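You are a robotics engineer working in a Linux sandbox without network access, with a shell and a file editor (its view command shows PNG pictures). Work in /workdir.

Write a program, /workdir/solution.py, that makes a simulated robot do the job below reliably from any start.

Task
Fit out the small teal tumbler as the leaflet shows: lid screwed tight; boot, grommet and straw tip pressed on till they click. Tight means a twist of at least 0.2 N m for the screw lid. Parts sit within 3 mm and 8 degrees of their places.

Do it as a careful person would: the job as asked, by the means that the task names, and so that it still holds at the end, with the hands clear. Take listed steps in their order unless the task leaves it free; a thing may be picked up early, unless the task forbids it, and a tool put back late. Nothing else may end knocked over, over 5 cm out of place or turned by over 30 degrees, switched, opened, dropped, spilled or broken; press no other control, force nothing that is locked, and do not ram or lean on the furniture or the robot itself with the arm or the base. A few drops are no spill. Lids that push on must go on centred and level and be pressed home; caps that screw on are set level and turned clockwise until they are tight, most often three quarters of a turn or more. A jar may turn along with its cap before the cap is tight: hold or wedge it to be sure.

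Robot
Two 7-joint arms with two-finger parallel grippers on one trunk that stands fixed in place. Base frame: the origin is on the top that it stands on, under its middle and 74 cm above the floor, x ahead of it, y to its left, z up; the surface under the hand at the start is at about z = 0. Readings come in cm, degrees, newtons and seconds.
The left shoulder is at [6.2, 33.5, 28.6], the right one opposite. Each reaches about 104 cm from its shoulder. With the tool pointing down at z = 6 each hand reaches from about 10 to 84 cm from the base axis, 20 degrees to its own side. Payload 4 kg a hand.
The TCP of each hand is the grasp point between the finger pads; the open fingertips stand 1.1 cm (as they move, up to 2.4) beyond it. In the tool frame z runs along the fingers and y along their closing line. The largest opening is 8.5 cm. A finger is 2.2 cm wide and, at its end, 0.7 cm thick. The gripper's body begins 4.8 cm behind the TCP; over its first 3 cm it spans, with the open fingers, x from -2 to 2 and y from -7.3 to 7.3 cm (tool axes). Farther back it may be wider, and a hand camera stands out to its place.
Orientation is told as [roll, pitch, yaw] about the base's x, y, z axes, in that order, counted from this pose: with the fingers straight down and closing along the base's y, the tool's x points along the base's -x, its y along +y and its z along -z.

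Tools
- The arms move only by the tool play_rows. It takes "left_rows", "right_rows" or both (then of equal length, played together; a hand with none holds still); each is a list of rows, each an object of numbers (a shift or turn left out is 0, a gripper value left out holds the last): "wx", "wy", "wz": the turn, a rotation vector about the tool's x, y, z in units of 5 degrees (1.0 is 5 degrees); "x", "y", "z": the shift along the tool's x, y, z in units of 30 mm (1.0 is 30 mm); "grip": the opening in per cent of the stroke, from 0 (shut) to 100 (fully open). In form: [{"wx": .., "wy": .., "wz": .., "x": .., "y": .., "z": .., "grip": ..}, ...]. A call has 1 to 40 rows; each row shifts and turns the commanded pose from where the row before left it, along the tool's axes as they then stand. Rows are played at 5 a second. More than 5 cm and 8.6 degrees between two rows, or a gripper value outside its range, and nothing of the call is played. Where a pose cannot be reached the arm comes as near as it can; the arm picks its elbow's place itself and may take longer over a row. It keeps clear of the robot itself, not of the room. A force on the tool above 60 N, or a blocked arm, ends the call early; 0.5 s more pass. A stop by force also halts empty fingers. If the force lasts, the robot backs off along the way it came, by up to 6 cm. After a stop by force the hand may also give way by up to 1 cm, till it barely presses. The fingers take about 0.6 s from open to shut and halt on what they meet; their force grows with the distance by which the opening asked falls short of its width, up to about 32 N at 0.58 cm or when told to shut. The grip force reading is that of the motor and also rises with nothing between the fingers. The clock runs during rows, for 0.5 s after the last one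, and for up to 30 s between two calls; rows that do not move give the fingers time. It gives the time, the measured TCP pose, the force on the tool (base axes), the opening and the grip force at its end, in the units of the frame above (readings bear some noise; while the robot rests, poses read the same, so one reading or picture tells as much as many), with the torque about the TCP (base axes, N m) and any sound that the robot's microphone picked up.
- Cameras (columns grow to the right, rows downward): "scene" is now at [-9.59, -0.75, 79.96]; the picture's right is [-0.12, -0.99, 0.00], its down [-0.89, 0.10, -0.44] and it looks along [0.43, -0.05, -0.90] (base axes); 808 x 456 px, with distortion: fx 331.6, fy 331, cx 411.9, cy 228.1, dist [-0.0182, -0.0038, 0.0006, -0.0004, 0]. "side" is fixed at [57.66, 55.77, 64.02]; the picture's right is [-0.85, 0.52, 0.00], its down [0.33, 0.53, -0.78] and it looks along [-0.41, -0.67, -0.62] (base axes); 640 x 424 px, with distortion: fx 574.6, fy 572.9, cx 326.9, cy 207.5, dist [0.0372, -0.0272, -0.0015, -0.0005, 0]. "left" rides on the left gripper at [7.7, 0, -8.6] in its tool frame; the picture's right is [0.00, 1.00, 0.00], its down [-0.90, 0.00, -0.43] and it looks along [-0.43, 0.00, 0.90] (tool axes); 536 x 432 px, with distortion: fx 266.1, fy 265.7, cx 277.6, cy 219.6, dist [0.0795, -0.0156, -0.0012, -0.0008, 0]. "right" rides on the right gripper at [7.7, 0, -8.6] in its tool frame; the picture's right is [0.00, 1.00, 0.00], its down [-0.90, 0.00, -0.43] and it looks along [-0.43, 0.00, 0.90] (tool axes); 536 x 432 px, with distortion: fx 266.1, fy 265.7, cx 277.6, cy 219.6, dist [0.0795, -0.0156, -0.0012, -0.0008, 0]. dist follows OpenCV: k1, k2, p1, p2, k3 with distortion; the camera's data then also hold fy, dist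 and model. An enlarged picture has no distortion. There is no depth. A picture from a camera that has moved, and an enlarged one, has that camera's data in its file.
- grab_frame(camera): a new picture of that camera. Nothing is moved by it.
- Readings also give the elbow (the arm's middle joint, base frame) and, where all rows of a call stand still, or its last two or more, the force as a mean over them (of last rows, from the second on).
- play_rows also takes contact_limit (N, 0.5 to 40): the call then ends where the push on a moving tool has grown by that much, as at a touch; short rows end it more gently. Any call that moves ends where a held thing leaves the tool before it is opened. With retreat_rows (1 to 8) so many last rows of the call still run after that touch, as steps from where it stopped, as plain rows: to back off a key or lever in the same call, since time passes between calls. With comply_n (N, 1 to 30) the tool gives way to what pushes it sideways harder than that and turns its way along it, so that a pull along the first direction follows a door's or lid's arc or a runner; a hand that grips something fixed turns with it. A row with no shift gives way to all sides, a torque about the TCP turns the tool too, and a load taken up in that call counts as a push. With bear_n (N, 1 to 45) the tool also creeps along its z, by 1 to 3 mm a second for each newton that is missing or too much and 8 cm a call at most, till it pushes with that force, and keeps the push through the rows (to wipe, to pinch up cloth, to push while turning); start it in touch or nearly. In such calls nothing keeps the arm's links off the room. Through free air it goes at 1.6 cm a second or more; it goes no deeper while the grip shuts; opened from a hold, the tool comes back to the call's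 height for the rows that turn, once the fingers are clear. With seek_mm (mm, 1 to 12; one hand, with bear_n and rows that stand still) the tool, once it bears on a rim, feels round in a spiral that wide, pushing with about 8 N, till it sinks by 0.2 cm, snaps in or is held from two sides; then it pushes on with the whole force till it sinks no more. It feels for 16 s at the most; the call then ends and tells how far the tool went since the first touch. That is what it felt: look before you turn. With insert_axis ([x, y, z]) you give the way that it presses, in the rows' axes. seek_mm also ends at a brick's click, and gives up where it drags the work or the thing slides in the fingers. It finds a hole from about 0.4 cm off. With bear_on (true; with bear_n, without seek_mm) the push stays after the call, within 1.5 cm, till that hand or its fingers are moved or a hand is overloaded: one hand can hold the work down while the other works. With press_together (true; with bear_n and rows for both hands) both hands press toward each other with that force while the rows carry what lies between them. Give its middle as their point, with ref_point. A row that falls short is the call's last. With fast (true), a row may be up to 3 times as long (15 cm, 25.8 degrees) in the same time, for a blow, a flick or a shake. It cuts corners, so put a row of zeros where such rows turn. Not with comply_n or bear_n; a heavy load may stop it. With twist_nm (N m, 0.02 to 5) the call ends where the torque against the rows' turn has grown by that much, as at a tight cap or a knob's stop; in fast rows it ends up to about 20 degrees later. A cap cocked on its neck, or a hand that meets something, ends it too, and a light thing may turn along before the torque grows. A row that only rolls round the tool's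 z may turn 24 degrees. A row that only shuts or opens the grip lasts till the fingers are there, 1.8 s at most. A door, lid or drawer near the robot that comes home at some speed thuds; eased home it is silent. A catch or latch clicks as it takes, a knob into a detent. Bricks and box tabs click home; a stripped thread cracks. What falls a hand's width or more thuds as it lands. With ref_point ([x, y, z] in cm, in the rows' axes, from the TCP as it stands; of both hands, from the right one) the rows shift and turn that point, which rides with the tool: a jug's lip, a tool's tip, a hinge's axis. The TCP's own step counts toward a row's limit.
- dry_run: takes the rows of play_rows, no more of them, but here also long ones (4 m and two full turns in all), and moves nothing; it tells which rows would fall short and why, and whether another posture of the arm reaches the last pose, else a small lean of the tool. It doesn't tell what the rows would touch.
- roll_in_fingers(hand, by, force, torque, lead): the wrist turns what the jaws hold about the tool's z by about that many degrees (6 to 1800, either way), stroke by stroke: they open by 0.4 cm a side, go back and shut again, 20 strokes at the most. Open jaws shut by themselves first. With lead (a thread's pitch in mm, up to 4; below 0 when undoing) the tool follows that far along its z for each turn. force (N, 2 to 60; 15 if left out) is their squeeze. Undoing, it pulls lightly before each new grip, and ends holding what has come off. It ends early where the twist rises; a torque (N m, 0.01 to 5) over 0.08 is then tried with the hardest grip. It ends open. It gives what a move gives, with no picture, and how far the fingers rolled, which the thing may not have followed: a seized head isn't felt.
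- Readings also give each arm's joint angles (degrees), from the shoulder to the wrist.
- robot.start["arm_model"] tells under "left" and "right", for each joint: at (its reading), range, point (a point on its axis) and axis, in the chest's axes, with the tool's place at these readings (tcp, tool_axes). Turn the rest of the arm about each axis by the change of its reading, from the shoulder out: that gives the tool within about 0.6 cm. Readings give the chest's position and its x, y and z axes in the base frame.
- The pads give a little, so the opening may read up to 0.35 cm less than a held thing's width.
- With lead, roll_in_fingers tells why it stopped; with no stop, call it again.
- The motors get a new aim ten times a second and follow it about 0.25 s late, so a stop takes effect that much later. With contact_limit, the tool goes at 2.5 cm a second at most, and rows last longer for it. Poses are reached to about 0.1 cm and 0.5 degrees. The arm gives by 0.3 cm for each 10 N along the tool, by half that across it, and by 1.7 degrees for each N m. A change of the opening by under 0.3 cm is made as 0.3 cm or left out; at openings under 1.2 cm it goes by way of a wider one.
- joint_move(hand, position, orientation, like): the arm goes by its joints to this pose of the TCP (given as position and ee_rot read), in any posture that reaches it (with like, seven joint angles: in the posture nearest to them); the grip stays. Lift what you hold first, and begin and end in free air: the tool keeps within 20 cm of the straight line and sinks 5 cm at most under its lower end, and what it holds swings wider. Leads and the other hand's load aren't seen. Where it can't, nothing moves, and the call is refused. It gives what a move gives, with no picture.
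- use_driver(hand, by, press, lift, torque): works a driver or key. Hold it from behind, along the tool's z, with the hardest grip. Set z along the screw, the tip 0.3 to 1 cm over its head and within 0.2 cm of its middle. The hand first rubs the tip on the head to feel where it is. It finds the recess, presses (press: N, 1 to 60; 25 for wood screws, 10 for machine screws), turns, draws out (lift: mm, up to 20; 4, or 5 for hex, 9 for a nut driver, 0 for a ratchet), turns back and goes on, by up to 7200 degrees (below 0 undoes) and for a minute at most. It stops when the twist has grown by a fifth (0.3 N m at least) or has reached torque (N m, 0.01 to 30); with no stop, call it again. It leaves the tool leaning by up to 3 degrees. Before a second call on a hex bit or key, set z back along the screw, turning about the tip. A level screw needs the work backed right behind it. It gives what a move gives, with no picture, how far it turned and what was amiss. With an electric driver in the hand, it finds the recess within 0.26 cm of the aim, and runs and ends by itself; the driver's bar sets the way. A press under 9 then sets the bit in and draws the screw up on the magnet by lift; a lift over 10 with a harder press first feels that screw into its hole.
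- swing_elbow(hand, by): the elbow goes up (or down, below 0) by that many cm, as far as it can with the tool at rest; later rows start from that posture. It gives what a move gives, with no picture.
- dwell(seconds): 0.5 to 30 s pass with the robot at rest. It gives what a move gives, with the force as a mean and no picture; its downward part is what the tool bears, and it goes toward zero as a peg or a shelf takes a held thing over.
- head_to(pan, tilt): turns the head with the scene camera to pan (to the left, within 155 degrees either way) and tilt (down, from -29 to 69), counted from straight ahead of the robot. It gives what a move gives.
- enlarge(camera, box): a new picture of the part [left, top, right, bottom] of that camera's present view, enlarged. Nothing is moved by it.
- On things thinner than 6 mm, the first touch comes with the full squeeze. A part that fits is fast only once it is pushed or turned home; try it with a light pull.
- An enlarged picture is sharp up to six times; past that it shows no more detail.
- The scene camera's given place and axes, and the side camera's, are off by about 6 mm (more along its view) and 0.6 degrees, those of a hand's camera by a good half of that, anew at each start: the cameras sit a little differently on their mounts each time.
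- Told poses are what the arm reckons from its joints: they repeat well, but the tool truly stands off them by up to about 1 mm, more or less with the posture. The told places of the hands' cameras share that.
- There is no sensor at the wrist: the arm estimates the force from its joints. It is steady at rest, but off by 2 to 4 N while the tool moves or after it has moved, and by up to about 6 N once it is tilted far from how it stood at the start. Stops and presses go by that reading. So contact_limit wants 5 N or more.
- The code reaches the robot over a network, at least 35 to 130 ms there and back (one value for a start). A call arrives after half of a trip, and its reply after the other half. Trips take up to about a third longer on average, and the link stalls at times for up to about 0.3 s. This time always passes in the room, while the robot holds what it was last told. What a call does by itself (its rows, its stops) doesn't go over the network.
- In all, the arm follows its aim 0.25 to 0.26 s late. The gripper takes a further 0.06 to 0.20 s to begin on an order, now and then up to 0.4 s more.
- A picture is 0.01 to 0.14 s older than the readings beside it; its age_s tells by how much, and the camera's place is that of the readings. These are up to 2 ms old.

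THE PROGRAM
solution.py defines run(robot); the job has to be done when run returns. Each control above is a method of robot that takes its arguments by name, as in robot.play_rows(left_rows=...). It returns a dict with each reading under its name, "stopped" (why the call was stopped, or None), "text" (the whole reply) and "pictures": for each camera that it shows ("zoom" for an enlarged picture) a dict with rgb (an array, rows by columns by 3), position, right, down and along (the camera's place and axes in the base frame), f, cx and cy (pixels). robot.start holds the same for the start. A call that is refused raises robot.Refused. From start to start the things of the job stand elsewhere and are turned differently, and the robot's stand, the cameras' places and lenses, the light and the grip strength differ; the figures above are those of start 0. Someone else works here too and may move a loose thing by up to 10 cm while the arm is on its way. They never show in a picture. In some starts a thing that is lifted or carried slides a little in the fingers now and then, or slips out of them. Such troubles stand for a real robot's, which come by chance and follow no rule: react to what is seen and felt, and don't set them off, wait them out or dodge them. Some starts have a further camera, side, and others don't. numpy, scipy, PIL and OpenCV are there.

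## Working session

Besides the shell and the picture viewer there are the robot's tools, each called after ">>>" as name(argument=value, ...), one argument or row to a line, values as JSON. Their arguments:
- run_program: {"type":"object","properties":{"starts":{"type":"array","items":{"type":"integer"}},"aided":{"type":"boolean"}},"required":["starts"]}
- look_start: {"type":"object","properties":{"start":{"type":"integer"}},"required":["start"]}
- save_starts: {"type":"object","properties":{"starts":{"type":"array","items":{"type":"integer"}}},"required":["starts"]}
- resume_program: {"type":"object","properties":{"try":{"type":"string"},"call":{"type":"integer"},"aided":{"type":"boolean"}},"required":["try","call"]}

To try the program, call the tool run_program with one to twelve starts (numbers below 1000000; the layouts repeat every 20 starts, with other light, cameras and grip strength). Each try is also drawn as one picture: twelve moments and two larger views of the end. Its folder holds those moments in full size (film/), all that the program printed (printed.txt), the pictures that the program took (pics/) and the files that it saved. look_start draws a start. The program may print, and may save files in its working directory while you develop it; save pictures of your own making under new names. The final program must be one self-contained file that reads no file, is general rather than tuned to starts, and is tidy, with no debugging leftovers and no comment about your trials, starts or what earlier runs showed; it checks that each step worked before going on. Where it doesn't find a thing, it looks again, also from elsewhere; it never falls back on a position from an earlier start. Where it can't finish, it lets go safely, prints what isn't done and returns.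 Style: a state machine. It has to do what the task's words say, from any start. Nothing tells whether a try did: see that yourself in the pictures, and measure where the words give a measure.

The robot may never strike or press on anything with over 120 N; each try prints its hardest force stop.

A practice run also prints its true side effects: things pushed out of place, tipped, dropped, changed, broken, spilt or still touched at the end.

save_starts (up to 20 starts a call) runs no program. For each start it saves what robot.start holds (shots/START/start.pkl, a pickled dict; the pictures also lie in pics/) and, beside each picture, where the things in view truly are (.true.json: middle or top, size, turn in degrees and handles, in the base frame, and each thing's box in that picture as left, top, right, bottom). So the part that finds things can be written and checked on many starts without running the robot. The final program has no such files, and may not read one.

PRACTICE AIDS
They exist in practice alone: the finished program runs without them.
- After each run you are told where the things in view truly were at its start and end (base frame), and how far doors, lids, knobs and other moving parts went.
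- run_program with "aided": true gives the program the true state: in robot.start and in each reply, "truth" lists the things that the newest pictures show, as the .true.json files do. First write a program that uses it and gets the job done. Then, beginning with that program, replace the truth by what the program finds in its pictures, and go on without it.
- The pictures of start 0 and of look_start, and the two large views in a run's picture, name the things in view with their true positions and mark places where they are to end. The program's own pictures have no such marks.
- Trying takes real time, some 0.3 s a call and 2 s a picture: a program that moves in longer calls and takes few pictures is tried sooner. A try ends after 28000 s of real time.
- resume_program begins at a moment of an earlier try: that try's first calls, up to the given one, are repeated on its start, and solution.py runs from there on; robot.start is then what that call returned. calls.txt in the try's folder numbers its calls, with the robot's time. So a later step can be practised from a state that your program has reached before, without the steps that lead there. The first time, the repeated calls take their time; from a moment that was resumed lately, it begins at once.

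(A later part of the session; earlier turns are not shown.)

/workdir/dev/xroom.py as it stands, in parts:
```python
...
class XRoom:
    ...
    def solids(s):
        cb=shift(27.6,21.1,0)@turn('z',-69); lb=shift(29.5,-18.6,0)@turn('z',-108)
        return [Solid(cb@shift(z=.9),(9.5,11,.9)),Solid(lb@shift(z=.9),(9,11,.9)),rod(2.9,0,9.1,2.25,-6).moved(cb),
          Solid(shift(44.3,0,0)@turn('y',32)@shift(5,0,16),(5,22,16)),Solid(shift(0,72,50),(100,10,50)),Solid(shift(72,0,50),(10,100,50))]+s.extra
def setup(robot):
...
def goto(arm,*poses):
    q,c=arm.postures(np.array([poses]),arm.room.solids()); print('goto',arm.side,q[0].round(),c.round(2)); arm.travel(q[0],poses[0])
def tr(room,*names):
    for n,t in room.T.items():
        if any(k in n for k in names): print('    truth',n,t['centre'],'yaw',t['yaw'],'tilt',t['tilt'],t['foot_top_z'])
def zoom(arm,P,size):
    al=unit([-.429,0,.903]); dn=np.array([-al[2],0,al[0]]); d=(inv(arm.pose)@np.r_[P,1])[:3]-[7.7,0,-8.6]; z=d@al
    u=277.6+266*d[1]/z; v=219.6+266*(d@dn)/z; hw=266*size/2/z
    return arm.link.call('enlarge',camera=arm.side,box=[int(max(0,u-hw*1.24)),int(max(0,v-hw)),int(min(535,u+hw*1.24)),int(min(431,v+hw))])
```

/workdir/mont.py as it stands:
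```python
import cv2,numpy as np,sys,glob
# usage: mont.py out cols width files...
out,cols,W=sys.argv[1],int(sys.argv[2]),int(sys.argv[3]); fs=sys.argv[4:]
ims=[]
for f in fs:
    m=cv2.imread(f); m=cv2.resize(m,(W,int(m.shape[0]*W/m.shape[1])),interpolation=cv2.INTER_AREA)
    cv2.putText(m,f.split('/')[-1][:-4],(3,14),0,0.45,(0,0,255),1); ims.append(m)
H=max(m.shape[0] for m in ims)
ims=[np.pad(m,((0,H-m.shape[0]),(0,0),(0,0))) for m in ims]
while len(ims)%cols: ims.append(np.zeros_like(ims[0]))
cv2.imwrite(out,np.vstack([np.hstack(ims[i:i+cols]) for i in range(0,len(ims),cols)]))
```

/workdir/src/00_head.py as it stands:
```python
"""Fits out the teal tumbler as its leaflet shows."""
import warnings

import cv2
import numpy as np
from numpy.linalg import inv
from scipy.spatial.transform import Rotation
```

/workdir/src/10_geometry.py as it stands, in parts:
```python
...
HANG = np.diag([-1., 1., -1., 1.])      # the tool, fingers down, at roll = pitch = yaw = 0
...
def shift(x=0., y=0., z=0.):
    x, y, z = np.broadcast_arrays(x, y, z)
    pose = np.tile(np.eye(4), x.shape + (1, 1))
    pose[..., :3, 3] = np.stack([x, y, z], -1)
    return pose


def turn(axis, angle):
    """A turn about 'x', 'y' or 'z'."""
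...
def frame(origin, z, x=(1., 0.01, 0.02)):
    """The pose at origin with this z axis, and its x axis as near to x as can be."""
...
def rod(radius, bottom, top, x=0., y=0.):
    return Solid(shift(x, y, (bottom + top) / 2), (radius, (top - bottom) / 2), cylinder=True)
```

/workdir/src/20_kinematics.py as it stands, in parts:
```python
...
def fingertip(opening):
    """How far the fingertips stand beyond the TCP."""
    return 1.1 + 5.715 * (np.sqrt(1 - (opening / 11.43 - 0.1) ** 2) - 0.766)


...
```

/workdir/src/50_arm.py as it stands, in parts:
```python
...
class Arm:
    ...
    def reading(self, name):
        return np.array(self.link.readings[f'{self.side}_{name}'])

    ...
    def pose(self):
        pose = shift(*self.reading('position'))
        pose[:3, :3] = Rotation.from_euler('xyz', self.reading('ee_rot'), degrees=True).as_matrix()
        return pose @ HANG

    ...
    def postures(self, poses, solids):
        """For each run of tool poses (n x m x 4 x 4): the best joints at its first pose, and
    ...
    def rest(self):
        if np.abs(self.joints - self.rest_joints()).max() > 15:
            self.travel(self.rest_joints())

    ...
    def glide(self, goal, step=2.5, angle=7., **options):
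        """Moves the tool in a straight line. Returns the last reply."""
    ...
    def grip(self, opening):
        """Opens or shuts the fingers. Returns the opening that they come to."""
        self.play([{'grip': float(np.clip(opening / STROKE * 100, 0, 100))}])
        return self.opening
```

>>> resume_program(
  try="011_start0",
  call=185,
  aided=true,
)

```text
start 0: the program ran to its end; ended at 329 s after 34 calls; force stops 0; side effects: none; picture: runs/012_start0/film.png
truly, at the start (base frame, cm): silicone boot middle [21.5, -1.5, 1.3], turned -82.0 degrees; ring handle middle [23.3, 15.6, 5.9], turned -69.0 degrees; seal ring middle [20.3, 25.0, 2.9], turned -69.0 degrees; drinking straw middle [32.9, -24.4, 9.1], turned -108.0 degrees; daisy topper middle [23.8, -16.8, 3.2], turned -108.0 degrees; small teal tumbler middle [35.5, 17.6, 4.6], turned -57.0 degrees; screw lid middle [32.1, -15.8, 2.8], turned -73.0 degrees; straw grommet middle [25.4, -11.6, 2.0], turned -108.0 degrees; straw tip middle [22.1, -22.1, 3.9], turned -108.0 degrees; tumbler leaflet middle [54.3, -0.3, 13.3], turned -91.0 degrees; cup parts board middle [27.6, 21.1, 4.6], turned -69.0 degrees; lid parts board middle [29.5, -18.6, 1.7], turned -108.0 degrees
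truly, at the end (base frame, cm): silicone boot middle [21.3, -1.2, 1.3], turned 129.0 degrees; ring handle middle [20.0, -2.0, 8.4], turned -150.0 degrees; drinking straw middle [32.9, -24.4, 9.1], turned -108.0 degrees; daisy topper middle [23.8, -16.8, 3.2], turned -108.0 degrees; small teal tumbler middle [21.3, -1.2, 6.8], turned -59.0 degrees; screw lid middle [21.3, -1.2, 12.8], turned 111.0 degrees; straw grommet middle [25.4, -11.6, 2.0], turned -108.0 degrees; straw tip middle [22.1, -22.1, 3.9], turned -108.0 degrees; lid parts board middle [29.5, -18.6, 1.7], turned -108.0 degrees; cup parts board middle [27.6, 21.1, 4.6], turned -69.0 degrees; tumbler leaflet middle [54.3, -0.3, 13.3], turned -91.0 degrees
lt 0 [0.0, 2.6]
    truth ring handle [20.1, -2.0, 8.4] yaw -147.0 tilt 0 [5.1, 11.7]
    truth small teal tumbler [21.4, -1.2, 6.8] yaw -56.0 tilt 0 [0.4, 13.1]
    truth screw lid [21.4, -1.2, 12.8] yaw 116.0 tilt 0 [11.9, 13.8]
[ 0.29 -0.13  0.11] [3.6 1.4 2.6]
play r t=312.1 p=[21.37, -1.34, 13.88] r=[-0.1, 0.0, -99.7] F=[0.8, 0.1, 0.3] M=[0.09, 0.06, -0.07] w=5.95 g=32.0 {'twist_nm': 0.45} stopped in row 4 (right hand): the torque grew by the amount asked; the commanded pose is now the measured one
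    truth silicone boot [21.4, -1.2, 1.3] yaw 130.0 tilt 0 [0.0, 2.6]
    truth ring handle [20.0, -2.0, 8.4] yaw -148.0 tilt 0 [5.1, 11.7]
    truth small teal tumbler [21.4, -1.2, 6.8] yaw -57.0 tilt 0 [0.4, 13.1]
    truth screw lid [21.4, -1.2, 12.8] yaw 112.0 tilt 0 [11.9, 13.8]
[ 0.56 -0.02 -0.43] [4.8 0.4 3. ]
play r t=313.3 p=[21.32, -1.3, 13.88] r=[-0.1, 0.0, -101.5] F=[0.5, -1.0, 0.0] M=[0.14, 0.15, -0.17] w=5.95 g=31.7 {'twist_nm': 0.6} stopped in row 3 (right hand): the torque grew by the amount asked; the commanded pose is now the measured one
    truth silicone boot [21.3, -1.2, 1.3] yaw 130.0 tilt 0 [0.0, 2.6]
    truth ring handle [20.0, -2.0, 8.4] yaw -149.0 tilt 0 [5.1, 11.7]
    truth small teal tumbler [21.3, -1.2, 6.8] yaw -58.0 tilt 0 [0.4, 13.1]
    truth screw lid [21.3, -1.2, 12.8] yaw 112.0 tilt 0 [11.9, 13.8]
[0.41 0.   0.03] [4.2 2.4 4.1]
[ 0.18  0.15 -0.29] [ 0.57 -0.09  0.15]
play r t=316.0 p=[21.33, -1.31, 13.87] r=[-0.2, 0.1, -101.0] F=[1.0, -0.8, 0.1] M=[0.18, 0.18, -0.08] w=7.49 g=0.0  
[ 0.18  0.18 -0.08] [ 0.57  0.1  -0.09]
play l t=317.0 p=[21.93, -0.86, 7.18] r=[0.6, 70.0, 38.3] F=[4.0, 2.7, 4.4] M=[0.54, 0.08, -0.09] w=7.88 g=0.1  
    truth silicone boot [21.3, -1.2, 1.3] yaw 129.0 tilt 0 [0.0, 2.6]
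    truth ring handle [20.0, -2.0, 8.4] yaw -150.0 tilt 0 [5.1, 11.7]
    truth small teal tumbler [21.3, -1.2, 6.8] yaw -59.0 tilt 0 [0.4, 13.1]
    truth screw lid [21.3, -1.2, 12.8] yaw 111.0 tilt 0 [11.9, 13.8]
play l t=318.5 p=[27.08, 3.16, 9.59] r=[0.5, 70.0, 38.3] F=[3.4, 1.6, 2.6] M=[0.28, -0.09, -0.26] w=7.88 g=0.2  
play r t=320.0 p=[21.3, -1.34, 21.86] r=[-0.1, 0.1, -101.0] F=[-0.5, -0.3, -1.9] M=[0.02, -0.03, -0.13] w=7.49 g=0.2  
    truth silicone boot [21.3, -1.2, 1.3] yaw 129.0 tilt 0 [0.0, 2.6]
    truth ring handle [20.0, -2.0, 8.4] yaw -150.0 tilt 0 [5.1, 11.7]
    truth small teal tumbler [21.3, -1.2, 6.8] yaw -59.0 tilt 0 [0.4, 13.1]
    truth screw lid [21.3, -1.2, 12.8] yaw 111.0 tilt 0 [11.9, 13.8]
```

```bash
cd /workdir; cut -c1-250 runs/012_start0/printed.txt | head -36
```

```text
play r t=276.8 p=[21.54, -1.22, 13.64] r=[-0.2, -0.1, 125.4] F=[0.0, -0.6, 0.3] M=[0.25, 0.07, 0.08] w=7.49 g=0.1  
play r t=277.8 p=[21.5, -1.43, 13.85] r=[-0.2, -0.1, 125.4] F=[-0.5, 0.1, -0.1] M=[0.12, 0.1, -0.04] w=7.49 g=0.0  
play r t=281.8 p=[21.55, -1.36, 13.82] r=[0.1, 0.0, -15.1] F=[0.1, -1.0, -0.1] M=[0.27, 0.05, 0.01] w=7.49 g=0.1  
play r t=283.4 p=[21.55, -1.44, 13.86] r=[0.3, 0.0, -14.6] F=[0.0, 0.7, 0.1] M=[0.2, 0.08, -0.01] w=5.93 g=31.2  
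play r t=288.4 p=[21.51, -1.37, 13.84] r=[-0.3, 0.0, -134.8] F=[0.0, -1.0, -1.5] M=[0.31, 0.16, 0.07] w=5.93 g=32.2  
    truth silicone boot [21.5, -1.3, 1.3] yaw 132.0 tilt 0 [0.0, 2.6]
    truth ring handle [20.2, -2.2, 8.4] yaw -147.0 tilt 1 [5.1, 11.8]
    truth small teal tumbler [21.5, -1.3, 6.8] yaw -56.0 tilt 0 [0.4, 13.1]
    truth screw lid [21.5, -1.3, 12.8] yaw 117.0 tilt 0 [11.9, 13.8]
play r t=289.5 p=[21.51, -1.37, 13.84] r=[-0.3, 0.0, -134.8] F=[0.3, -1.2, -1.5] M=[0.28, 0.14, 0.08] w=7.44 g=0.0  
play r t=290.9 p=[21.54, -1.38, 13.83] r=[0.0, -0.1, -94.7] F=[-0.6, -1.4, -0.3] M=[0.22, -0.03, 0.02] w=7.44 g=0.0  
goto left [ -7.  65. -33. 104. -30.  62. 146.] [0.04]
play l t=302.6 p=[27.01, 3.3, 9.55] r=[0.1, 70.1, 40.2] F=[5.1, 2.3, 3.6] M=[0.38, 0.02, -0.21] w=7.8 g=0.1  
play l t=306.2 p=[21.97, -0.88, 7.2] r=[0.2, 70.1, 40.3] F=[5.2, 2.0, 3.5] M=[0.35, 0.23, -0.09] w=7.8 g=0.0 {'contact_limit': 8} 
play l t=307.9 p=[21.93, -0.86, 7.21] r=[0.0, 70.0, 40.2] F=[4.6, 2.9, 4.3] M=[0.39, 0.08, 0.1] w=5.77 g=31.9  
play r t=309.5 p=[21.48, -1.35, 13.87] r=[-0.3, 0.0, -94.6] F=[-3.2, -0.9, 2.8] M=[0.16, -0.03, -0.02] w=5.95 g=31.6  
    truth silicone boot [21.5, -1.3, 1.3] yaw 132.0 tilt 0 [0.0, 2.6]
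    truth ring handle [20.1, -2.1, 8.4] yaw -147.0 tilt 0 [5.1, 11.7]
    truth small teal tumbler [21.5, -1.3, 6.8] yaw -56.0 tilt 0 [0.4, 13.1]
    truth screw lid [21.5, -1.3, 12.8] yaw 117.0 tilt 0 [11.9, 13.8]
play r t=310.7 p=[21.41, -1.35, 13.89] r=[-0.1, 0.0, -96.0] F=[-0.6, -0.1, -0.1] M=[0.27, 0.11, -0.14] w=5.95 g=31.8 {'twist_nm': 0.3} stopped in row 3 (right hand): the torque grew by the amount asked; the commanded pose is now the measured one
    truth silicone boot [21.4, -1.3, 1.3] yaw 131.0 tilt 0 [0.0, 2.6]
    truth ring handle [20.1, -2.0, 8.4] yaw -147.0 tilt 0 [5.1, 11.7]
    truth small teal tumbler [21.4, -1.2, 6.8] yaw -56.0 tilt 0 [0.4, 13.1]
    truth screw lid [21.4, -1.2, 12.8] yaw 116.0 tilt 0 [11.9, 13.8]
[ 0.29 -0.13  0.11] [3.6 1.4 2.6]
play r t=312.1 p=[21.37, -1.34, 13.88] r=[-0.1, 0.0, -99.7] F=[0.8, 0.1, 0.3] M=[0.09, 0.06, -0.07] w=5.95 g=32.0 {'twist_nm': 0.45} stopped in row 4 (right hand): the torque grew by the amount asked; the commanded pose is now the measured one
    truth silicone boot [21.4, -1.2, 1.3] yaw 130.0 tilt 0 [0.0, 2.6]
    truth ring handle [20.0, -2.0, 8.4] yaw -148.0 tilt 0 [5.1, 11.7]
    truth small teal tumbler [21.4, -1.2, 6.8] yaw -57.0 tilt 0 [0.4, 13.1]
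    truth screw lid [21.4, -1.2, 12.8] yaw 112.0 tilt 0 [11.9, 13.8]
[ 0.56 -0.02 -0.43] [4.8 0.4 3. ]
play r t=313.3 p=[21.32, -1.3, 13.88] r=[-0.1, 0.0, -101.5] F=[0.5, -1.0, 0.0] M=[0.14, 0.15, -0.17] w=5.95 g=31.7 {'twist_nm': 0.6} stopped in row 3 (right hand): the torque grew by the amount asked; the commanded pose is now the measured one
    truth silicone boot [21.3, -1.2, 1.3] yaw 130.0 tilt 0 [0.0, 2.6]
    truth ring handle [20.0, -2.0, 8.4] yaw -149.0 tilt 0 [5.1, 11.7]
    truth small teal tumbler [21.3, -1.2, 6.8] yaw -58.0 tilt 0 [0.4, 13.1]
```

View /workdir/runs/012_start0/film.png

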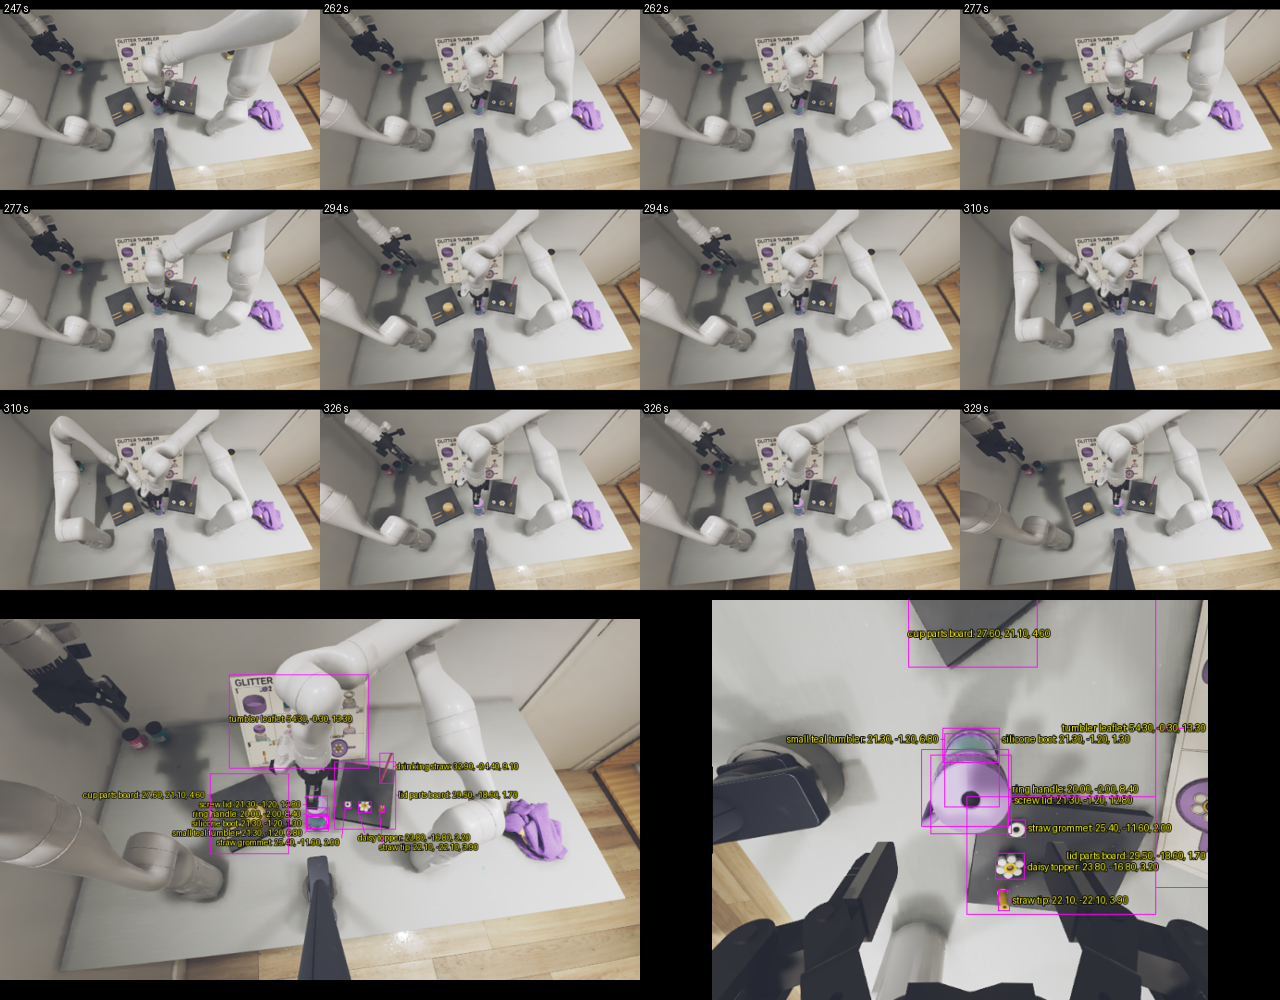

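```bash
cd /workdir; tail -1 runs/012_start0/calls.txt; cat >> dev/xroom.py <<'E'
SIDE=frame([0,0,0],[0,-1,0],[0,0,1])
def views(L,R,dz,size,tag):
    P=np.array([36,-6,32.]); H=shift(*P)@shift(z=dz)@turn('z',-60)@HANG
    goto(R,H); zoom(R,P,size)
    S=shift(36,5,32-7.7+4)@SIDE
    goto(L,S); zoom(L,P,size); tr(R.room,tag)
    L.glide(shift(z=-4)@S); zoom(L,P,size)
    R.glide(shift(*P)@turn('x',40)@shift(z=dz)@turn('z',-60)@HANG); zoom(L,P,size); R.glide(H)
    L.glide(shift(y=8)@S); L.rest()
def pushdown(arm,n,step=.1,Fmax=30):
    for i in range(n):
        r=arm.glide(shift(z=-step)@arm.aim)
        if 'heard' in r['text'] or arm.reading('force')[2]>Fmax: break
E
cat > dev/e9.py <<'E'
def run(robot):
    link,room,L,R=setup(robot); C=np.array([21.3,-1.2]); room.extra=[rod(.4,0,18,32.9,-24.4),rod(3.2,0,13.8,*C)]
    G=np.array([25.4,-11.6]); tipz=2.0
    H=shift(*G,tipz+fingertip(2.1))@turn('z',-108+180)@HANG
    H=shift(*G,tipz+fingertip(2.1))@turn('z',-100)@HANG
    R.grip(3.6); goto(R,shift(z=6)@H,H); zoom(R,[*G,2.4],6)
    R.glide(H); R.grip(0); R.glide(shift(z=6)@H); zoom(R,R.pose[:3,3]-[0,0,2],4.5); tr(room,'grom')
    views(L,R,2.2,4,'grom')
    H=shift(*C,13.8+.2+fingertip(2.1))@turn('z',-100)@HANG
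    goto(R,shift(z=3)@H,H); zoom(R,[*C,14.8],7); tr(room,'grom','screw')
    R.glide(shift(z=.9)@H)
    R.glide(shift(z=-.5)@H,step=.2,contact_limit=6); zoom(R,[*C,14],5); tr(room,'grom','screw')
    pushdown(R,14); zoom(R,[*C,14],5); tr(room,'grom','screw')
    R.grip(3.6); R.aim=R.pose; R.glide(shift(z=5)@R.aim); zoom(R,[*C,14],7); tr(room,'grom','screw')
E
cat src/00_head.py src/10_geometry.py src/20_kinematics.py src/50_arm.py dev/xroom.py dev/e9.py > solution.py
```

```text
219 329.0 s grab_frame
```

>>> resume_program(
  try="012_start0",
  call=219,
  aided=true,
)

```text
start 0: the program ran to its end; ended at 397 s after 50 calls; force stops 0; side effects: none; picture: runs/013_start0/film.png
truly, at the start (base frame, cm): silicone boot middle [21.5, -1.5, 1.3], turned -82.0 degrees; ring handle middle [23.3, 15.6, 5.9], turned -69.0 degrees; seal ring middle [20.3, 25.0, 2.9], turned -69.0 degrees; drinking straw middle [32.9, -24.4, 9.1], turned -108.0 degrees; daisy topper middle [23.8, -16.8, 3.2], turned -108.0 degrees; small teal tumbler middle [35.5, 17.6, 4.6], turned -57.0 degrees; screw lid middle [32.1, -15.8, 2.8], turned -73.0 degrees; straw grommet middle [25.4, -11.6, 2.0], turned -108.0 degrees; straw tip middle [22.1, -22.1, 3.9], turned -108.0 degrees; tumbler leaflet middle [54.3, -0.3, 13.3], turned -91.0 degrees; cup parts board middle [27.6, 21.1, 4.6], turned -69.0 degrees; lid parts board middle [29.5, -18.6, 1.7], turned -108.0 degrees
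truly, at the end (base frame, cm): silicone boot middle [21.4, -1.0, 1.3], turned 129.0 degrees; ring handle middle [20.0, -1.8, 8.4], turned -149.0 degrees; drinking straw middle [32.9, -24.4, 9.1], turned -108.0 degrees; daisy topper middle [23.8, -16.8, 3.2], turned -108.0 degrees; small teal tumbler middle [21.4, -1.0, 6.8], turned -58.0 degrees; screw lid middle [21.4, -1.0, 12.8], turned 112.0 degrees; straw grommet middle [21.4, -1.0, 14.0], turned -103.0 degrees; straw tip middle [22.1, -22.1, 3.9], turned -108.0 degrees; lid parts board middle [29.5, -18.6, 1.7], turned -108.0 degrees; cup parts board middle [27.6, 21.1, 4.6], turned -69.0 degrees; tumbler leaflet middle [54.3, -0.3, 13.3], turned -91.0 degrees
17.7]
play r t=380.2 p=[21.23, -1.18, 17.31] r=[0.2, -0.1, -99.8] F=[0.1, -0.3, -0.1] M=[0.11, 0.13, -0.05] w=2.03 g=32.4  
play r t=381.8 p=[21.25, -1.15, 16.84] r=[0.2, -0.1, -99.8] F=[0.5, -0.9, 0.6] M=[0.1, 0.08, -0.04] w=2.16 g=31.5 {'contact_limit': 6} stopped in row 5 (right hand): the force on the tool changed by as much as was asked; the commanded pose now lies on the row's line, as far along as the tool got
    truth screw lid [21.3, -1.2, 12.9] yaw 111.0 tilt 0 [11.9, 13.8]
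    truth straw grommet [21.3, -1.1, 14.4] yaw -103.0 tilt 0 [13.6, 15.1]
play r t=382.9 p=[21.26, -1.13, 16.83] r=[0.2, -0.1, -99.8] F=[0.2, -1.3, 2.1] M=[0.14, 0.04, -0.02] w=2.16 g=32.1  
play r t=383.8 p=[21.26, -1.16, 16.62] r=[0.2, -0.1, -99.8] F=[0.3, -1.0, -0.2] M=[0.06, 0.08, -0.03] w=2.16 g=32.3  
play r t=384.8 p=[21.27, -1.16, 16.58] r=[0.3, -0.1, -99.8] F=[0.4, -1.2, 0.9] M=[0.1, 0.09, 0.02] w=2.16 g=31.8  
play r t=385.8 p=[21.27, -1.16, 16.57] r=[0.3, -0.1, -99.8] F=[0.5, -1.4, 2.4] M=[0.1, 0.12, 0.02] w=2.16 g=31.9  
play r t=386.8 p=[21.31, -1.16, 16.53] r=[0.3, -0.1, -99.8] F=[0.7, -1.6, 5.0] M=[0.07, 0.13, 0.01] w=2.16 g=32.2  
play r t=387.7 p=[21.32, -1.13, 16.53] r=[0.3, -0.1, -99.8] F=[0.8, -2.3, 7.6] M=[0.11, 0.14, 0.0] w=2.16 g=32.2  
play r t=388.7 p=[21.32, -1.14, 16.52] r=[0.3, 0.1, -99.8] F=[0.1, -1.9, 10.2] M=[0.13, 0.12, 0.01] w=2.16 g=31.2  
play r t=389.7 p=[21.32, -1.13, 16.51] r=[0.4, 0.1, -99.8] F=[0.1, -2.0, 12.8] M=[0.13, 0.13, 0.02] w=2.16 g=32.2  
play r t=390.7 p=[21.34, -1.1, 16.51] r=[0.4, 0.1, -99.8] F=[-0.1, -2.3, 15.5] M=[0.11, 0.15, 0.0] w=2.16 g=31.9  
play r t=391.7 p=[21.35, -1.06, 16.51] r=[0.4, 0.1, -99.8] F=[-0.3, -2.5, 18.1] M=[0.07, 0.14, 0.0] w=2.16 g=32.1  
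play r t=392.6 p=[21.35, -1.05, 16.51] r=[0.4, 0.1, -99.8] F=[-0.5, -2.4, 18.0] M=[0.08, 0.1, -0.01] w=2.16 g=31.9  
play r t=393.6 p=[21.36, -1.04, 16.41] r=[0.5, 0.2, -99.8] F=[-0.7, -3.1, 19.7] M=[0.03, -0.03, -0.11] w=2.16 g=32.4  
    >> ['heard: snap']
    truth screw lid [21.4, -1.0, 12.8] yaw 112.0 tilt 1 [11.8, 13.8]
    truth straw grommet [21.4, -1.0, 13.9] yaw -103.0 tilt 1 [13.2, 14.7]
play r t=395.1 p=[21.36, -1.05, 16.43] r=[0.5, 0.2, -99.8] F=[-0.8, -0.8, -0.8] M=[0.08, -0.05, -0.02] w=3.64 g=0.1  
play r t=396.5 p=[21.31, -1.2, 20.64] r=[0.0, 0.2, -99.8] F=[1.0, 0.6, -1.2] M=[0.05, 0.13, -0.03] w=3.64 g=0.1  
    truth screw lid [21.4, -1.0, 12.8] yaw 112.0 tilt 0 [11.9, 13.8]
    truth straw grommet [21.4, -1.0, 14.0] yaw -103.0 tilt 0 [13.2, 14.7]
```

```bash
cd /workdir; cut -c1-200 runs/013_start0/printed.txt | head -20; python mont.py w/m.png 4 400 runs/013_start0/pics/2[2-9]*zoom.png
```

```text
play r t=330.2 p=[21.3, -1.35, 21.85] r=[-0.2, 0.1, -101.0] F=[-0.5, -0.2, -1.9] M=[0.03, -0.04, -0.15] w=3.69 g=0.0  
goto right [ 18.  23. -38. 131.  26.  33.   5.] [0.02]
play r t=338.5 p=[25.39, -11.64, 4.46] r=[0.0, 0.0, -100.0] F=[-1.1, -1.0, -1.5] M=[0.3, -0.1, 0.06] w=3.69 g=0.1  
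play r t=339.7 p=[25.4, -11.64, 4.46] r=[0.0, 0.1, -100.0] F=[-0.8, -1.1, -1.3] M=[0.29, -0.09, 0.04] w=1.43 g=31.7  
play r t=341.1 p=[25.35, -11.63, 10.39] r=[-0.1, 0.0, -100.0] F=[-1.0, -0.5, -0.1] M=[0.0, -0.14, -0.16] w=1.43 g=31.7  
    truth straw grommet [25.4, -11.5, 7.9] yaw -106.0 tilt 1 [7.1, 8.7]
goto right [ -2.  24. -66.  84.  22.  86.  56.] [0.03]
goto left [-34.  51. -40. 133. -81.  61. 173.] [0.87]
    truth straw grommet [36.0, -6.0, 31.7] yaw -65.0 tilt 1 [30.9, 32.4]
play l t=357.9 p=[36.03, 5.0, 24.3] r=[72.8, 89.8, 162.7] F=[4.2, 1.3, 3.8] M=[0.59, 0.18, -0.54] w=7.88 g=0.0  
play r t=360.0 p=[35.99, -7.38, 33.72] r=[23.0, 33.7, -52.7] F=[-1.6, 0.1, 1.0] M=[-0.03, -0.01, -0.25] w=1.43 g=31.6  
play r t=362.1 p=[36.03, -5.94, 34.21] r=[0.1, -0.1, -60.1] F=[-0.5, -0.6, -0.3] M=[0.17, -0.12, 0.02] w=1.43 g=31.3  
play l t=363.6 p=[35.99, 13.03, 28.33] r=[52.8, 89.8, 142.7] F=[5.5, -0.1, 3.5] M=[0.59, -0.16, -0.75] w=7.88 g=0.0  
goto right [ 17.  28. -66. 112.  30.  60. -16.] [0.03]
    truth screw lid [21.3, -1.2, 12.8] yaw 111.0 tilt 0 [11.9, 13.8]
    truth straw grommet [21.3, -1.2, 16.9] yaw -105.0 tilt 1 [16.1, 17.7]
play r t=380.2 p=[21.23, -1.18, 17.31] r=[0.2, -0.1, -99.8] F=[0.1, -0.3, -0.1] M=[0.11, 0.13, -0.05] w=2.03 g=32.4  
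play r t=381.8 p=[21.25, -1.15, 16.84] r=[0.2, -0.1, -99.8] F=[0.5, -0.9, 0.6] M=[0.1, 0.08, -0.04] w=2.16 g=31.5 {'contact_limit': 6} stopped in row 5 (right hand): the force on the tool changed by a
    truth screw lid [21.3, -1.2, 12.9] yaw 111.0 tilt 0 [11.9, 13.8]
    truth straw grommet [21.3, -1.1, 14.4] yaw -103.0 tilt 0 [13.6, 15.1]
```

View /workdir/w/m.png

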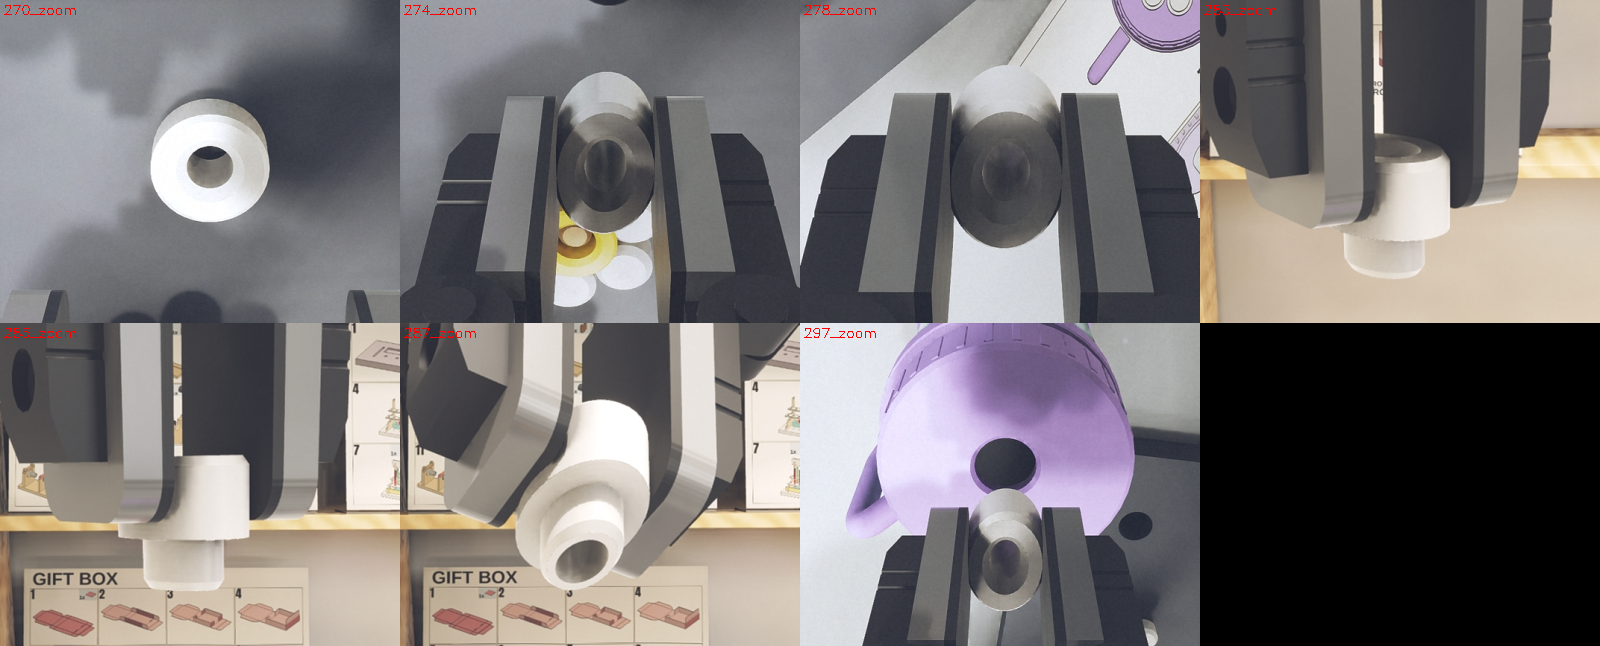

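```bash
cd /workdir; tail -1 runs/013_start0/calls.txt; cat > dev/e10.py <<'E'
def run(robot):
    link,room,L,R=setup(robot); C=np.array([21.4,-1.0]); room.extra=[rod(3.2,0,14.7,*C)]
    S=np.array([32.9,-24.4]); tipz=18-2.4
    H=shift(*S,tipz+fingertip(.8))@turn('z',-100)@HANG
    R.grip(2.6); goto(R,shift(z=6)@H,H); zoom(R,[*S,17],5);  zoom(R,[*S,10],16); zoom(R,[*S,2],6)
    R.glide(H); R.grip(0); R.glide(shift(z=4)@H,contact_limit=10);  R.glide(shift(z=14)@H); zoom(R,R.pose[:3,3]-[0,0,1],4.5); zoom(R,R.pose[:3,3]-[0,0,17],5); tr(room,'drink')
    Hc=shift(*C,14.7+17.8-2.4+fingertip(.8))@turn('z',-100)@HANG
    goto(R,shift(z=3)@Hc,Hc); zoom(R,[*C,16],8); tr(room,'drink','grom')
    R.glide(shift(z=.6)@Hc); zoom(R,[*C,15],5); tr(room,'drink','grom')
    Sd=shift(C[0]+6,C[1]+9,22)@frame([0,0,0],[-.55,-.8,-.3],[0,0,1])
    R.glide(shift(z=-2)@Hc,step=.3,contact_limit=6); zoom(R,[*C,15],5); tr(room,'drink','grom')
    R.glide(shift(z=-15)@Hc,step=.5,contact_limit=6); zoom(R,[*C,16],6); tr(room,'drink','grom')
    pushdown(R,4,Fmax=8); tr(room,'drink','grom')
    R.grip(2.6); R.aim=R.pose; R.glide(shift(z=6)@R.aim); zoom(R,[*C,16],8); tr(room,'drink','grom')
E
cat src/00_head.py src/10_geometry.py src/20_kinematics.py src/50_arm.py dev/xroom.py dev/e10.py > solution.py
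```

```text
269 396.5 s enlarge
```

>>> resume_program(
  try="013_start0",
  call=269,
  aided=true,
)

```text
start 0: the program ran to its end; ended at 431 s after 28 calls; force stops 0; side effects: none; picture: runs/014_start0/film.png
truly, at the start (base frame, cm): silicone boot middle [21.5, -1.5, 1.3], turned -82.0 degrees; ring handle middle [23.3, 15.6, 5.9], turned -69.0 degrees; seal ring middle [20.3, 25.0, 2.9], turned -69.0 degrees; drinking straw middle [32.9, -24.4, 9.1], turned -108.0 degrees; daisy topper middle [23.8, -16.8, 3.2], turned -108.0 degrees; small teal tumbler middle [35.5, 17.6, 4.6], turned -57.0 degrees; screw lid middle [32.1, -15.8, 2.8], turned -73.0 degrees; straw grommet middle [25.4, -11.6, 2.0], turned -108.0 degrees; straw tip middle [22.1, -22.1, 3.9], turned -108.0 degrees; tumbler leaflet middle [54.3, -0.3, 13.3], turned -91.0 degrees; cup parts board middle [27.6, 21.1, 4.6], turned -69.0 degrees; lid parts board middle [29.5, -18.6, 1.7], turned -108.0 degrees
truly, at the end (base frame, cm): silicone boot middle [21.4, -1.0, 1.3], turned 130.0 degrees; ring handle middle [20.0, -1.8, 8.4], turned -149.0 degrees; drinking straw middle [21.4, -1.0, 10.1], turned -107.0 degrees; daisy topper middle [23.8, -16.8, 3.2], turned -108.0 degrees; small teal tumbler middle [21.4, -1.0, 6.8], turned -58.0 degrees; screw lid middle [21.4, -1.0, 12.8], turned 112.0 degrees; straw grommet middle [21.4, -1.0, 14.0], turned -103.0 degrees; straw tip middle [22.1, -22.1, 3.9], turned -108.0 degrees; lid parts board middle [29.5, -18.6, 1.7], turned -108.0 degrees; cup parts board middle [27.6, 21.1, 4.6], turned -69.0 degrees; tumbler leaflet middle [54.3, -0.3, 13.3], turned -91.0 degrees
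0.1, -0.1, -100.0] F=[-0.5, -1.2, -2.2] M=[0.27, -0.01, -0.09] w=0.81 g=31.9 {'contact_limit': 10} 
play r t=409.4 p=[32.86, -24.45, 32.02] r=[0.0, -0.1, -100.0] F=[-0.7, -0.1, -1.4] M=[0.06, 0.0, -0.02] w=0.81 g=31.8  
    truth drinking straw [32.9, -24.5, 23.1] yaw -107.0 tilt 0 [14.2, 32.0]
goto right [  7.  21. -80.  90.  21.  87.  -7.] [0.08]
    truth drinking straw [21.4, -1.0, 26.6] yaw -107.0 tilt 0 [17.7, 35.5]
    truth straw grommet [21.4, -1.0, 14.0] yaw -103.0 tilt 0 [13.2, 14.7]
play r t=415.5 p=[21.38, -1.04, 33.16] r=[-0.1, 0.1, -100.0] F=[0.4, -1.5, -1.5] M=[0.32, 0.05, -0.09] w=0.81 g=31.8  
    truth drinking straw [21.4, -1.0, 24.2] yaw -107.0 tilt 0 [15.3, 33.1]
    truth straw grommet [21.4, -1.0, 14.0] yaw -103.0 tilt 0 [13.2, 14.7]
play r t=418.1 p=[21.42, -1.04, 30.53] r=[-0.1, 0.1, -100.0] F=[0.2, -0.6, -0.6] M=[0.21, -0.07, 0.11] w=0.81 g=31.8 {'contact_limit': 6} 
    truth drinking straw [21.4, -1.0, 21.6] yaw -107.0 tilt 0 [12.7, 30.5]
    truth straw grommet [21.4, -1.0, 14.0] yaw -103.0 tilt 0 [13.2, 14.7]
play r t=423.9 p=[21.41, -0.98, 19.02] r=[-0.1, 0.2, -100.0] F=[0.3, -0.4, 0.4] M=[0.14, 0.05, 0.07] w=0.81 g=32.2 {'contact_limit': 6} stopped in row 26 (right hand): the force on the tool changed by as much as was asked; the commanded pose now lies on the row's line, as far along as the tool got
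    truth drinking straw [21.4, -1.0, 10.1] yaw -107.0 tilt 0 [1.2, 19.0]
    truth straw grommet [21.4, -1.0, 13.9] yaw -103.0 tilt 0 [13.2, 14.7]
play r t=425.0 p=[21.41, -0.97, 19.02] r=[-0.1, 0.2, -100.0] F=[0.1, -0.5, 1.9] M=[0.08, 0.04, 0.07] w=0.81 g=31.9  
play r t=426.0 p=[21.41, -0.95, 19.01] r=[-0.1, 0.1, -100.0] F=[0.1, -0.8, 4.4] M=[0.06, 0.07, 0.05] w=0.81 g=32.3  
play r t=426.9 p=[21.41, -0.94, 19.01] r=[0.0, 0.1, -100.0] F=[0.3, -0.4, 7.0] M=[-0.04, 0.15, 0.04] w=0.81 g=31.9  
play r t=427.9 p=[21.41, -0.95, 19.0] r=[0.0, 0.2, -100.0] F=[0.2, -0.5, 9.5] M=[-0.02, 0.14, 0.05] w=0.81 g=31.8  
    truth drinking straw [21.4, -1.0, 10.1] yaw -107.0 tilt 0 [1.2, 19.0]
    truth straw grommet [21.4, -1.0, 13.9] yaw -103.0 tilt 0 [13.2, 14.7]
play r t=429.5 p=[21.42, -0.96, 19.01] r=[-0.1, 0.1, -100.0] F=[0.6, -0.2, -0.4] M=[0.02, 0.15, 0.04] w=2.65 g=0.0  
play r t=430.9 p=[21.37, -1.02, 24.64] r=[0.0, 0.2, -100.1] F=[-0.1, 0.8, -1.1] M=[-0.03, 0.1, -0.06] w=2.65 g=0.0  
    truth drinking straw [21.4, -1.0, 10.1] yaw -107.0 tilt 0 [1.2, 19.0]
    truth straw grommet [21.4, -1.0, 14.0] yaw -103.0 tilt 0 [13.2, 14.7]
```

```bash
cd /workdir; tail -1 runs/014_start0/calls.txt; python mont.py w/m1.png 5 320 runs/014_start0/pics/*zoom.png; cat > dev/e11.py <<'E'
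def run(robot):
    link,room,L,R=setup(robot); C=np.array([21.4,-1.0]); room.extra=[rod(3.2,0,14.7,*C),rod(.4,0,19,*C)]
    S=np.array([23.8,-16.8]); tipz=2.6-.1
    H=shift(*S,tipz+fingertip(3.5))@turn('z',-108)@HANG
    R.grip(5.4); goto(R,shift(z=6)@H,H); zoom(R,[*S,3],6)
    R.glide(H); w=R.grip(0); R.glide(shift(z=6)@H,contact_limit=10); zoom(R,R.pose[:3,3]-[0,0,1.7],5.5); tr(room,'daisy')
    views(L,R,1.7,5,'daisy')
    Hc=shift(*C,19-.1+fingertip(3.5))@turn('z',-108)@HANG
    goto(R,shift(z=3)@Hc,Hc); zoom(R,[*C,20],8); tr(room,'daisy','drink')
    R.glide(shift(z=.5)@Hc); zoom(R,[*C,19.5],6); tr(room,'daisy','drink')
    R.glide(shift(z=-5)@Hc,step=.3,contact_limit=6); zoom(R,[*C,16],7); tr(room,'daisy','drink')
    R.grip(5.4); R.aim=R.pose; R.glide(shift(z=8)@R.aim); zoom(R,[*C,17],8); tr(room,'daisy','drink')
    S=np.array([22.1,-22.1]); tipz=3.4
    H=shift(*S,tipz+fingertip(1.2))@turn('z',-100)@HANG
    L0=R
    q,c=R.postures(np.array([[shift(z=6)@H,H]]),room.solids()); print('cost',c)
    if not c[0]<5: 
        H=shift(*S,tipz+fingertip(1.2))@turn('z',-60)@HANG; R.rest(); L0=L
    A=L0
    A.grip(3); goto(A,shift(z=6)@H,H); zoom(A,[*S,4],6)
    A.glide(H); w=A.grip(0); A.glide(shift(z=6)@H,contact_limit=10); zoom(A,A.pose[:3,3]-[0,0,1.7],5.5); tr(room,'tip')
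    if A is R: views(L,R,1.9,4,'tip')
    Hc=shift(*C,19+.8+fingertip(1.2))@turn('z',-100)@HANG
    goto(A,shift(z=3)@Hc,Hc); zoom(A,[*C,21],8); tr(room,'tip','drink')
    A.glide(shift(z=.5)@Hc); zoom(A,[*C,20],5); tr(room,'tip','drink')
    A.glide(shift(z=-2.5)@Hc,step=.2,contact_limit=6); zoom(A,[*C,19],5); tr(room,'tip','drink')
    pushdown(A,14); zoom(A,[*C,19],5); tr(room,'tip','drink')
    A.grip(3); A.aim=A.pose; A.glide(shift(z=6)@A.aim); zoom(A,[*C,18],8); tr(room,'tip','drink','daisy')
E
cat src/00_head.py src/10_geometry.py src/20_kinematics.py src/50_arm.py dev/xroom.py dev/e11.py > solution.py
```

```text
297 431.0 s enlarge
```

>>> resume_program(
  try="014_start0",
  call=297,
  aided=true,
)

```text
start 0: the program ran to its end; ended at 548 s after 72 calls; force stops 0; side effects: none; picture: runs/015_start0/film.png
truly, at the start (base frame, cm): silicone boot middle [21.5, -1.5, 1.3], turned -82.0 degrees; ring handle middle [23.3, 15.6, 5.9], turned -69.0 degrees; seal ring middle [20.3, 25.0, 2.9], turned -69.0 degrees; drinking straw middle [32.9, -24.4, 9.1], turned -108.0 degrees; daisy topper middle [23.8, -16.8, 3.2], turned -108.0 degrees; small teal tumbler middle [35.5, 17.6, 4.6], turned -57.0 degrees; screw lid middle [32.1, -15.8, 2.8], turned -73.0 degrees; straw grommet middle [25.4, -11.6, 2.0], turned -108.0 degrees; straw tip middle [22.1, -22.1, 3.9], turned -108.0 degrees; tumbler leaflet middle [54.3, -0.3, 13.3], turned -91.0 degrees; cup parts board middle [27.6, 21.1, 4.6], turned -69.0 degrees; lid parts board middle [29.5, -18.6, 1.7], turned -108.0 degrees
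truly, at the end (base frame, cm): silicone boot middle [21.4, -1.0, 1.3], turned 130.0 degrees; ring handle middle [20.1, -1.8, 8.4], turned -149.0 degrees; drinking straw middle [21.5, -1.0, 10.1], turned -106.0 degrees; daisy topper middle [21.5, -1.0, 15.3], turned -108.0 degrees; small teal tumbler middle [21.4, -1.0, 6.8], turned -58.0 degrees; screw lid middle [21.4, -1.0, 12.8], turned 112.0 degrees; straw grommet middle [21.4, -1.0, 14.0], turned -103.0 degrees; straw tip middle [21.4, -1.0, 19.3], turned -148.0 degrees; lid parts board middle [29.5, -18.7, 1.7], turned -108.0 degrees; cup parts board middle [27.6, 21.1, 4.6], turned -69.0 degrees; tumbler leaflet middle [54.3, -0.3, 13.3], turned -91.0 degrees
1.88] r=[-0.1, 0.1, -60.0] F=[1.8, 2.4, 0.5] M=[-0.28, 0.37, -0.24] w=1.27 g=32.0 {'contact_limit': 10} 
    truth straw tip [22.0, -22.1, 9.9] yaw -108.0 tilt 1 [8.6, 11.3]
goto left [  31.   17.  -45.  102.   13.   66. -160.] [0.34]
    truth drinking straw [21.4, -1.0, 10.1] yaw -107.0 tilt 0 [1.2, 19.0]
    truth straw tip [21.3, -0.9, 23.2] yaw -148.0 tilt 1 [21.9, 24.6]
play l t=535.4 p=[21.45, -0.97, 22.72] r=[0.0, 0.1, -100.0] F=[0.3, 1.8, 1.2] M=[-0.01, -0.02, 0.11] w=1.27 g=32.5  
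    truth drinking straw [21.4, -1.0, 10.1] yaw -107.0 tilt 0 [1.2, 19.0]
    truth straw tip [21.4, -0.9, 20.8] yaw -148.0 tilt 1 [19.5, 22.1]
play l t=537.7 p=[21.35, -1.08, 21.74] r=[0.0, 0.1, -100.0] F=[2.0, 1.7, 0.9] M=[-0.21, 0.25, 0.19] w=1.27 g=31.8 {'contact_limit': 6} stopped in row 8 (left hand): the force on the tool changed by as much as was asked; the commanded pose now lies on the row's line, as far along as the tool got
    truth drinking straw [21.5, -1.0, 10.1] yaw -107.0 tilt 1 [1.2, 19.0]
    truth straw tip [21.3, -1.1, 19.8] yaw -148.0 tilt 1 [18.5, 21.1]
play l t=538.7 p=[21.39, -1.01, 21.75] r=[0.1, 0.1, -100.0] F=[0.7, 2.2, 3.2] M=[-0.4, 0.04, 0.1] w=1.27 g=31.5  
play l t=539.7 p=[21.4, -1.04, 21.74] r=[0.1, 0.0, -100.0] F=[0.9, 1.7, 5.5] M=[-0.33, 0.22, 0.09] w=1.27 g=31.4  
play l t=540.7 p=[21.38, -1.1, 21.72] r=[0.1, 0.0, -100.0] F=[-0.4, 2.5, 8.3] M=[-0.22, 0.14, 0.19] w=1.27 g=31.5  
play l t=541.8 p=[21.4, -1.08, 21.7] r=[0.1, 0.0, -100.0] F=[-0.5, 2.5, 8.6] M=[-0.25, 0.15, 0.2] w=1.27 g=31.7  
play l t=542.8 p=[21.44, -1.08, 21.64] r=[0.2, 0.0, -100.0] F=[-0.7, 1.8, 9.7] M=[-0.05, 0.01, 0.3] w=1.27 g=31.6  
play l t=543.8 p=[21.39, -1.09, 21.57] r=[0.2, 0.0, -100.0] F=[0.1, 1.1, 10.6] M=[0.1, 0.15, 0.14] w=1.27 g=31.8  
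play l t=544.8 p=[21.45, -1.07, 21.28] r=[0.1, 0.0, -100.0] F=[0.5, 1.1, 6.7] M=[-0.02, 0.16, 0.18] w=1.27 g=32.1  
    >> ['heard: snap']
    truth drinking straw [21.5, -1.0, 10.1] yaw -106.0 tilt 1 [1.2, 19.0]
    truth straw tip [21.4, -1.0, 19.3] yaw -148.0 tilt 1 [18.0, 20.6]
play l t=546.3 p=[21.45, -1.06, 21.28] r=[0.0, 0.1, -100.0] F=[2.3, 0.2, 2.7] M=[0.13, 0.48, 0.07] w=2.96 g=0.1  
play l t=547.7 p=[21.41, -1.01, 27.09] r=[0.0, 0.1, -100.0] F=[0.3, 2.5, -0.7] M=[-0.37, 0.21, 0.07] w=2.96 g=0.1  
    truth drinking straw [21.5, -1.0, 10.1] yaw -106.0 tilt 1 [1.2, 19.0]
    truth daisy topper [21.5, -1.0, 15.3] yaw -108.0 tilt 0 [14.7, 15.8]
    truth straw tip [21.4, -1.0, 19.3] yaw -148.0 tilt 1 [18.0, 20.7]
```

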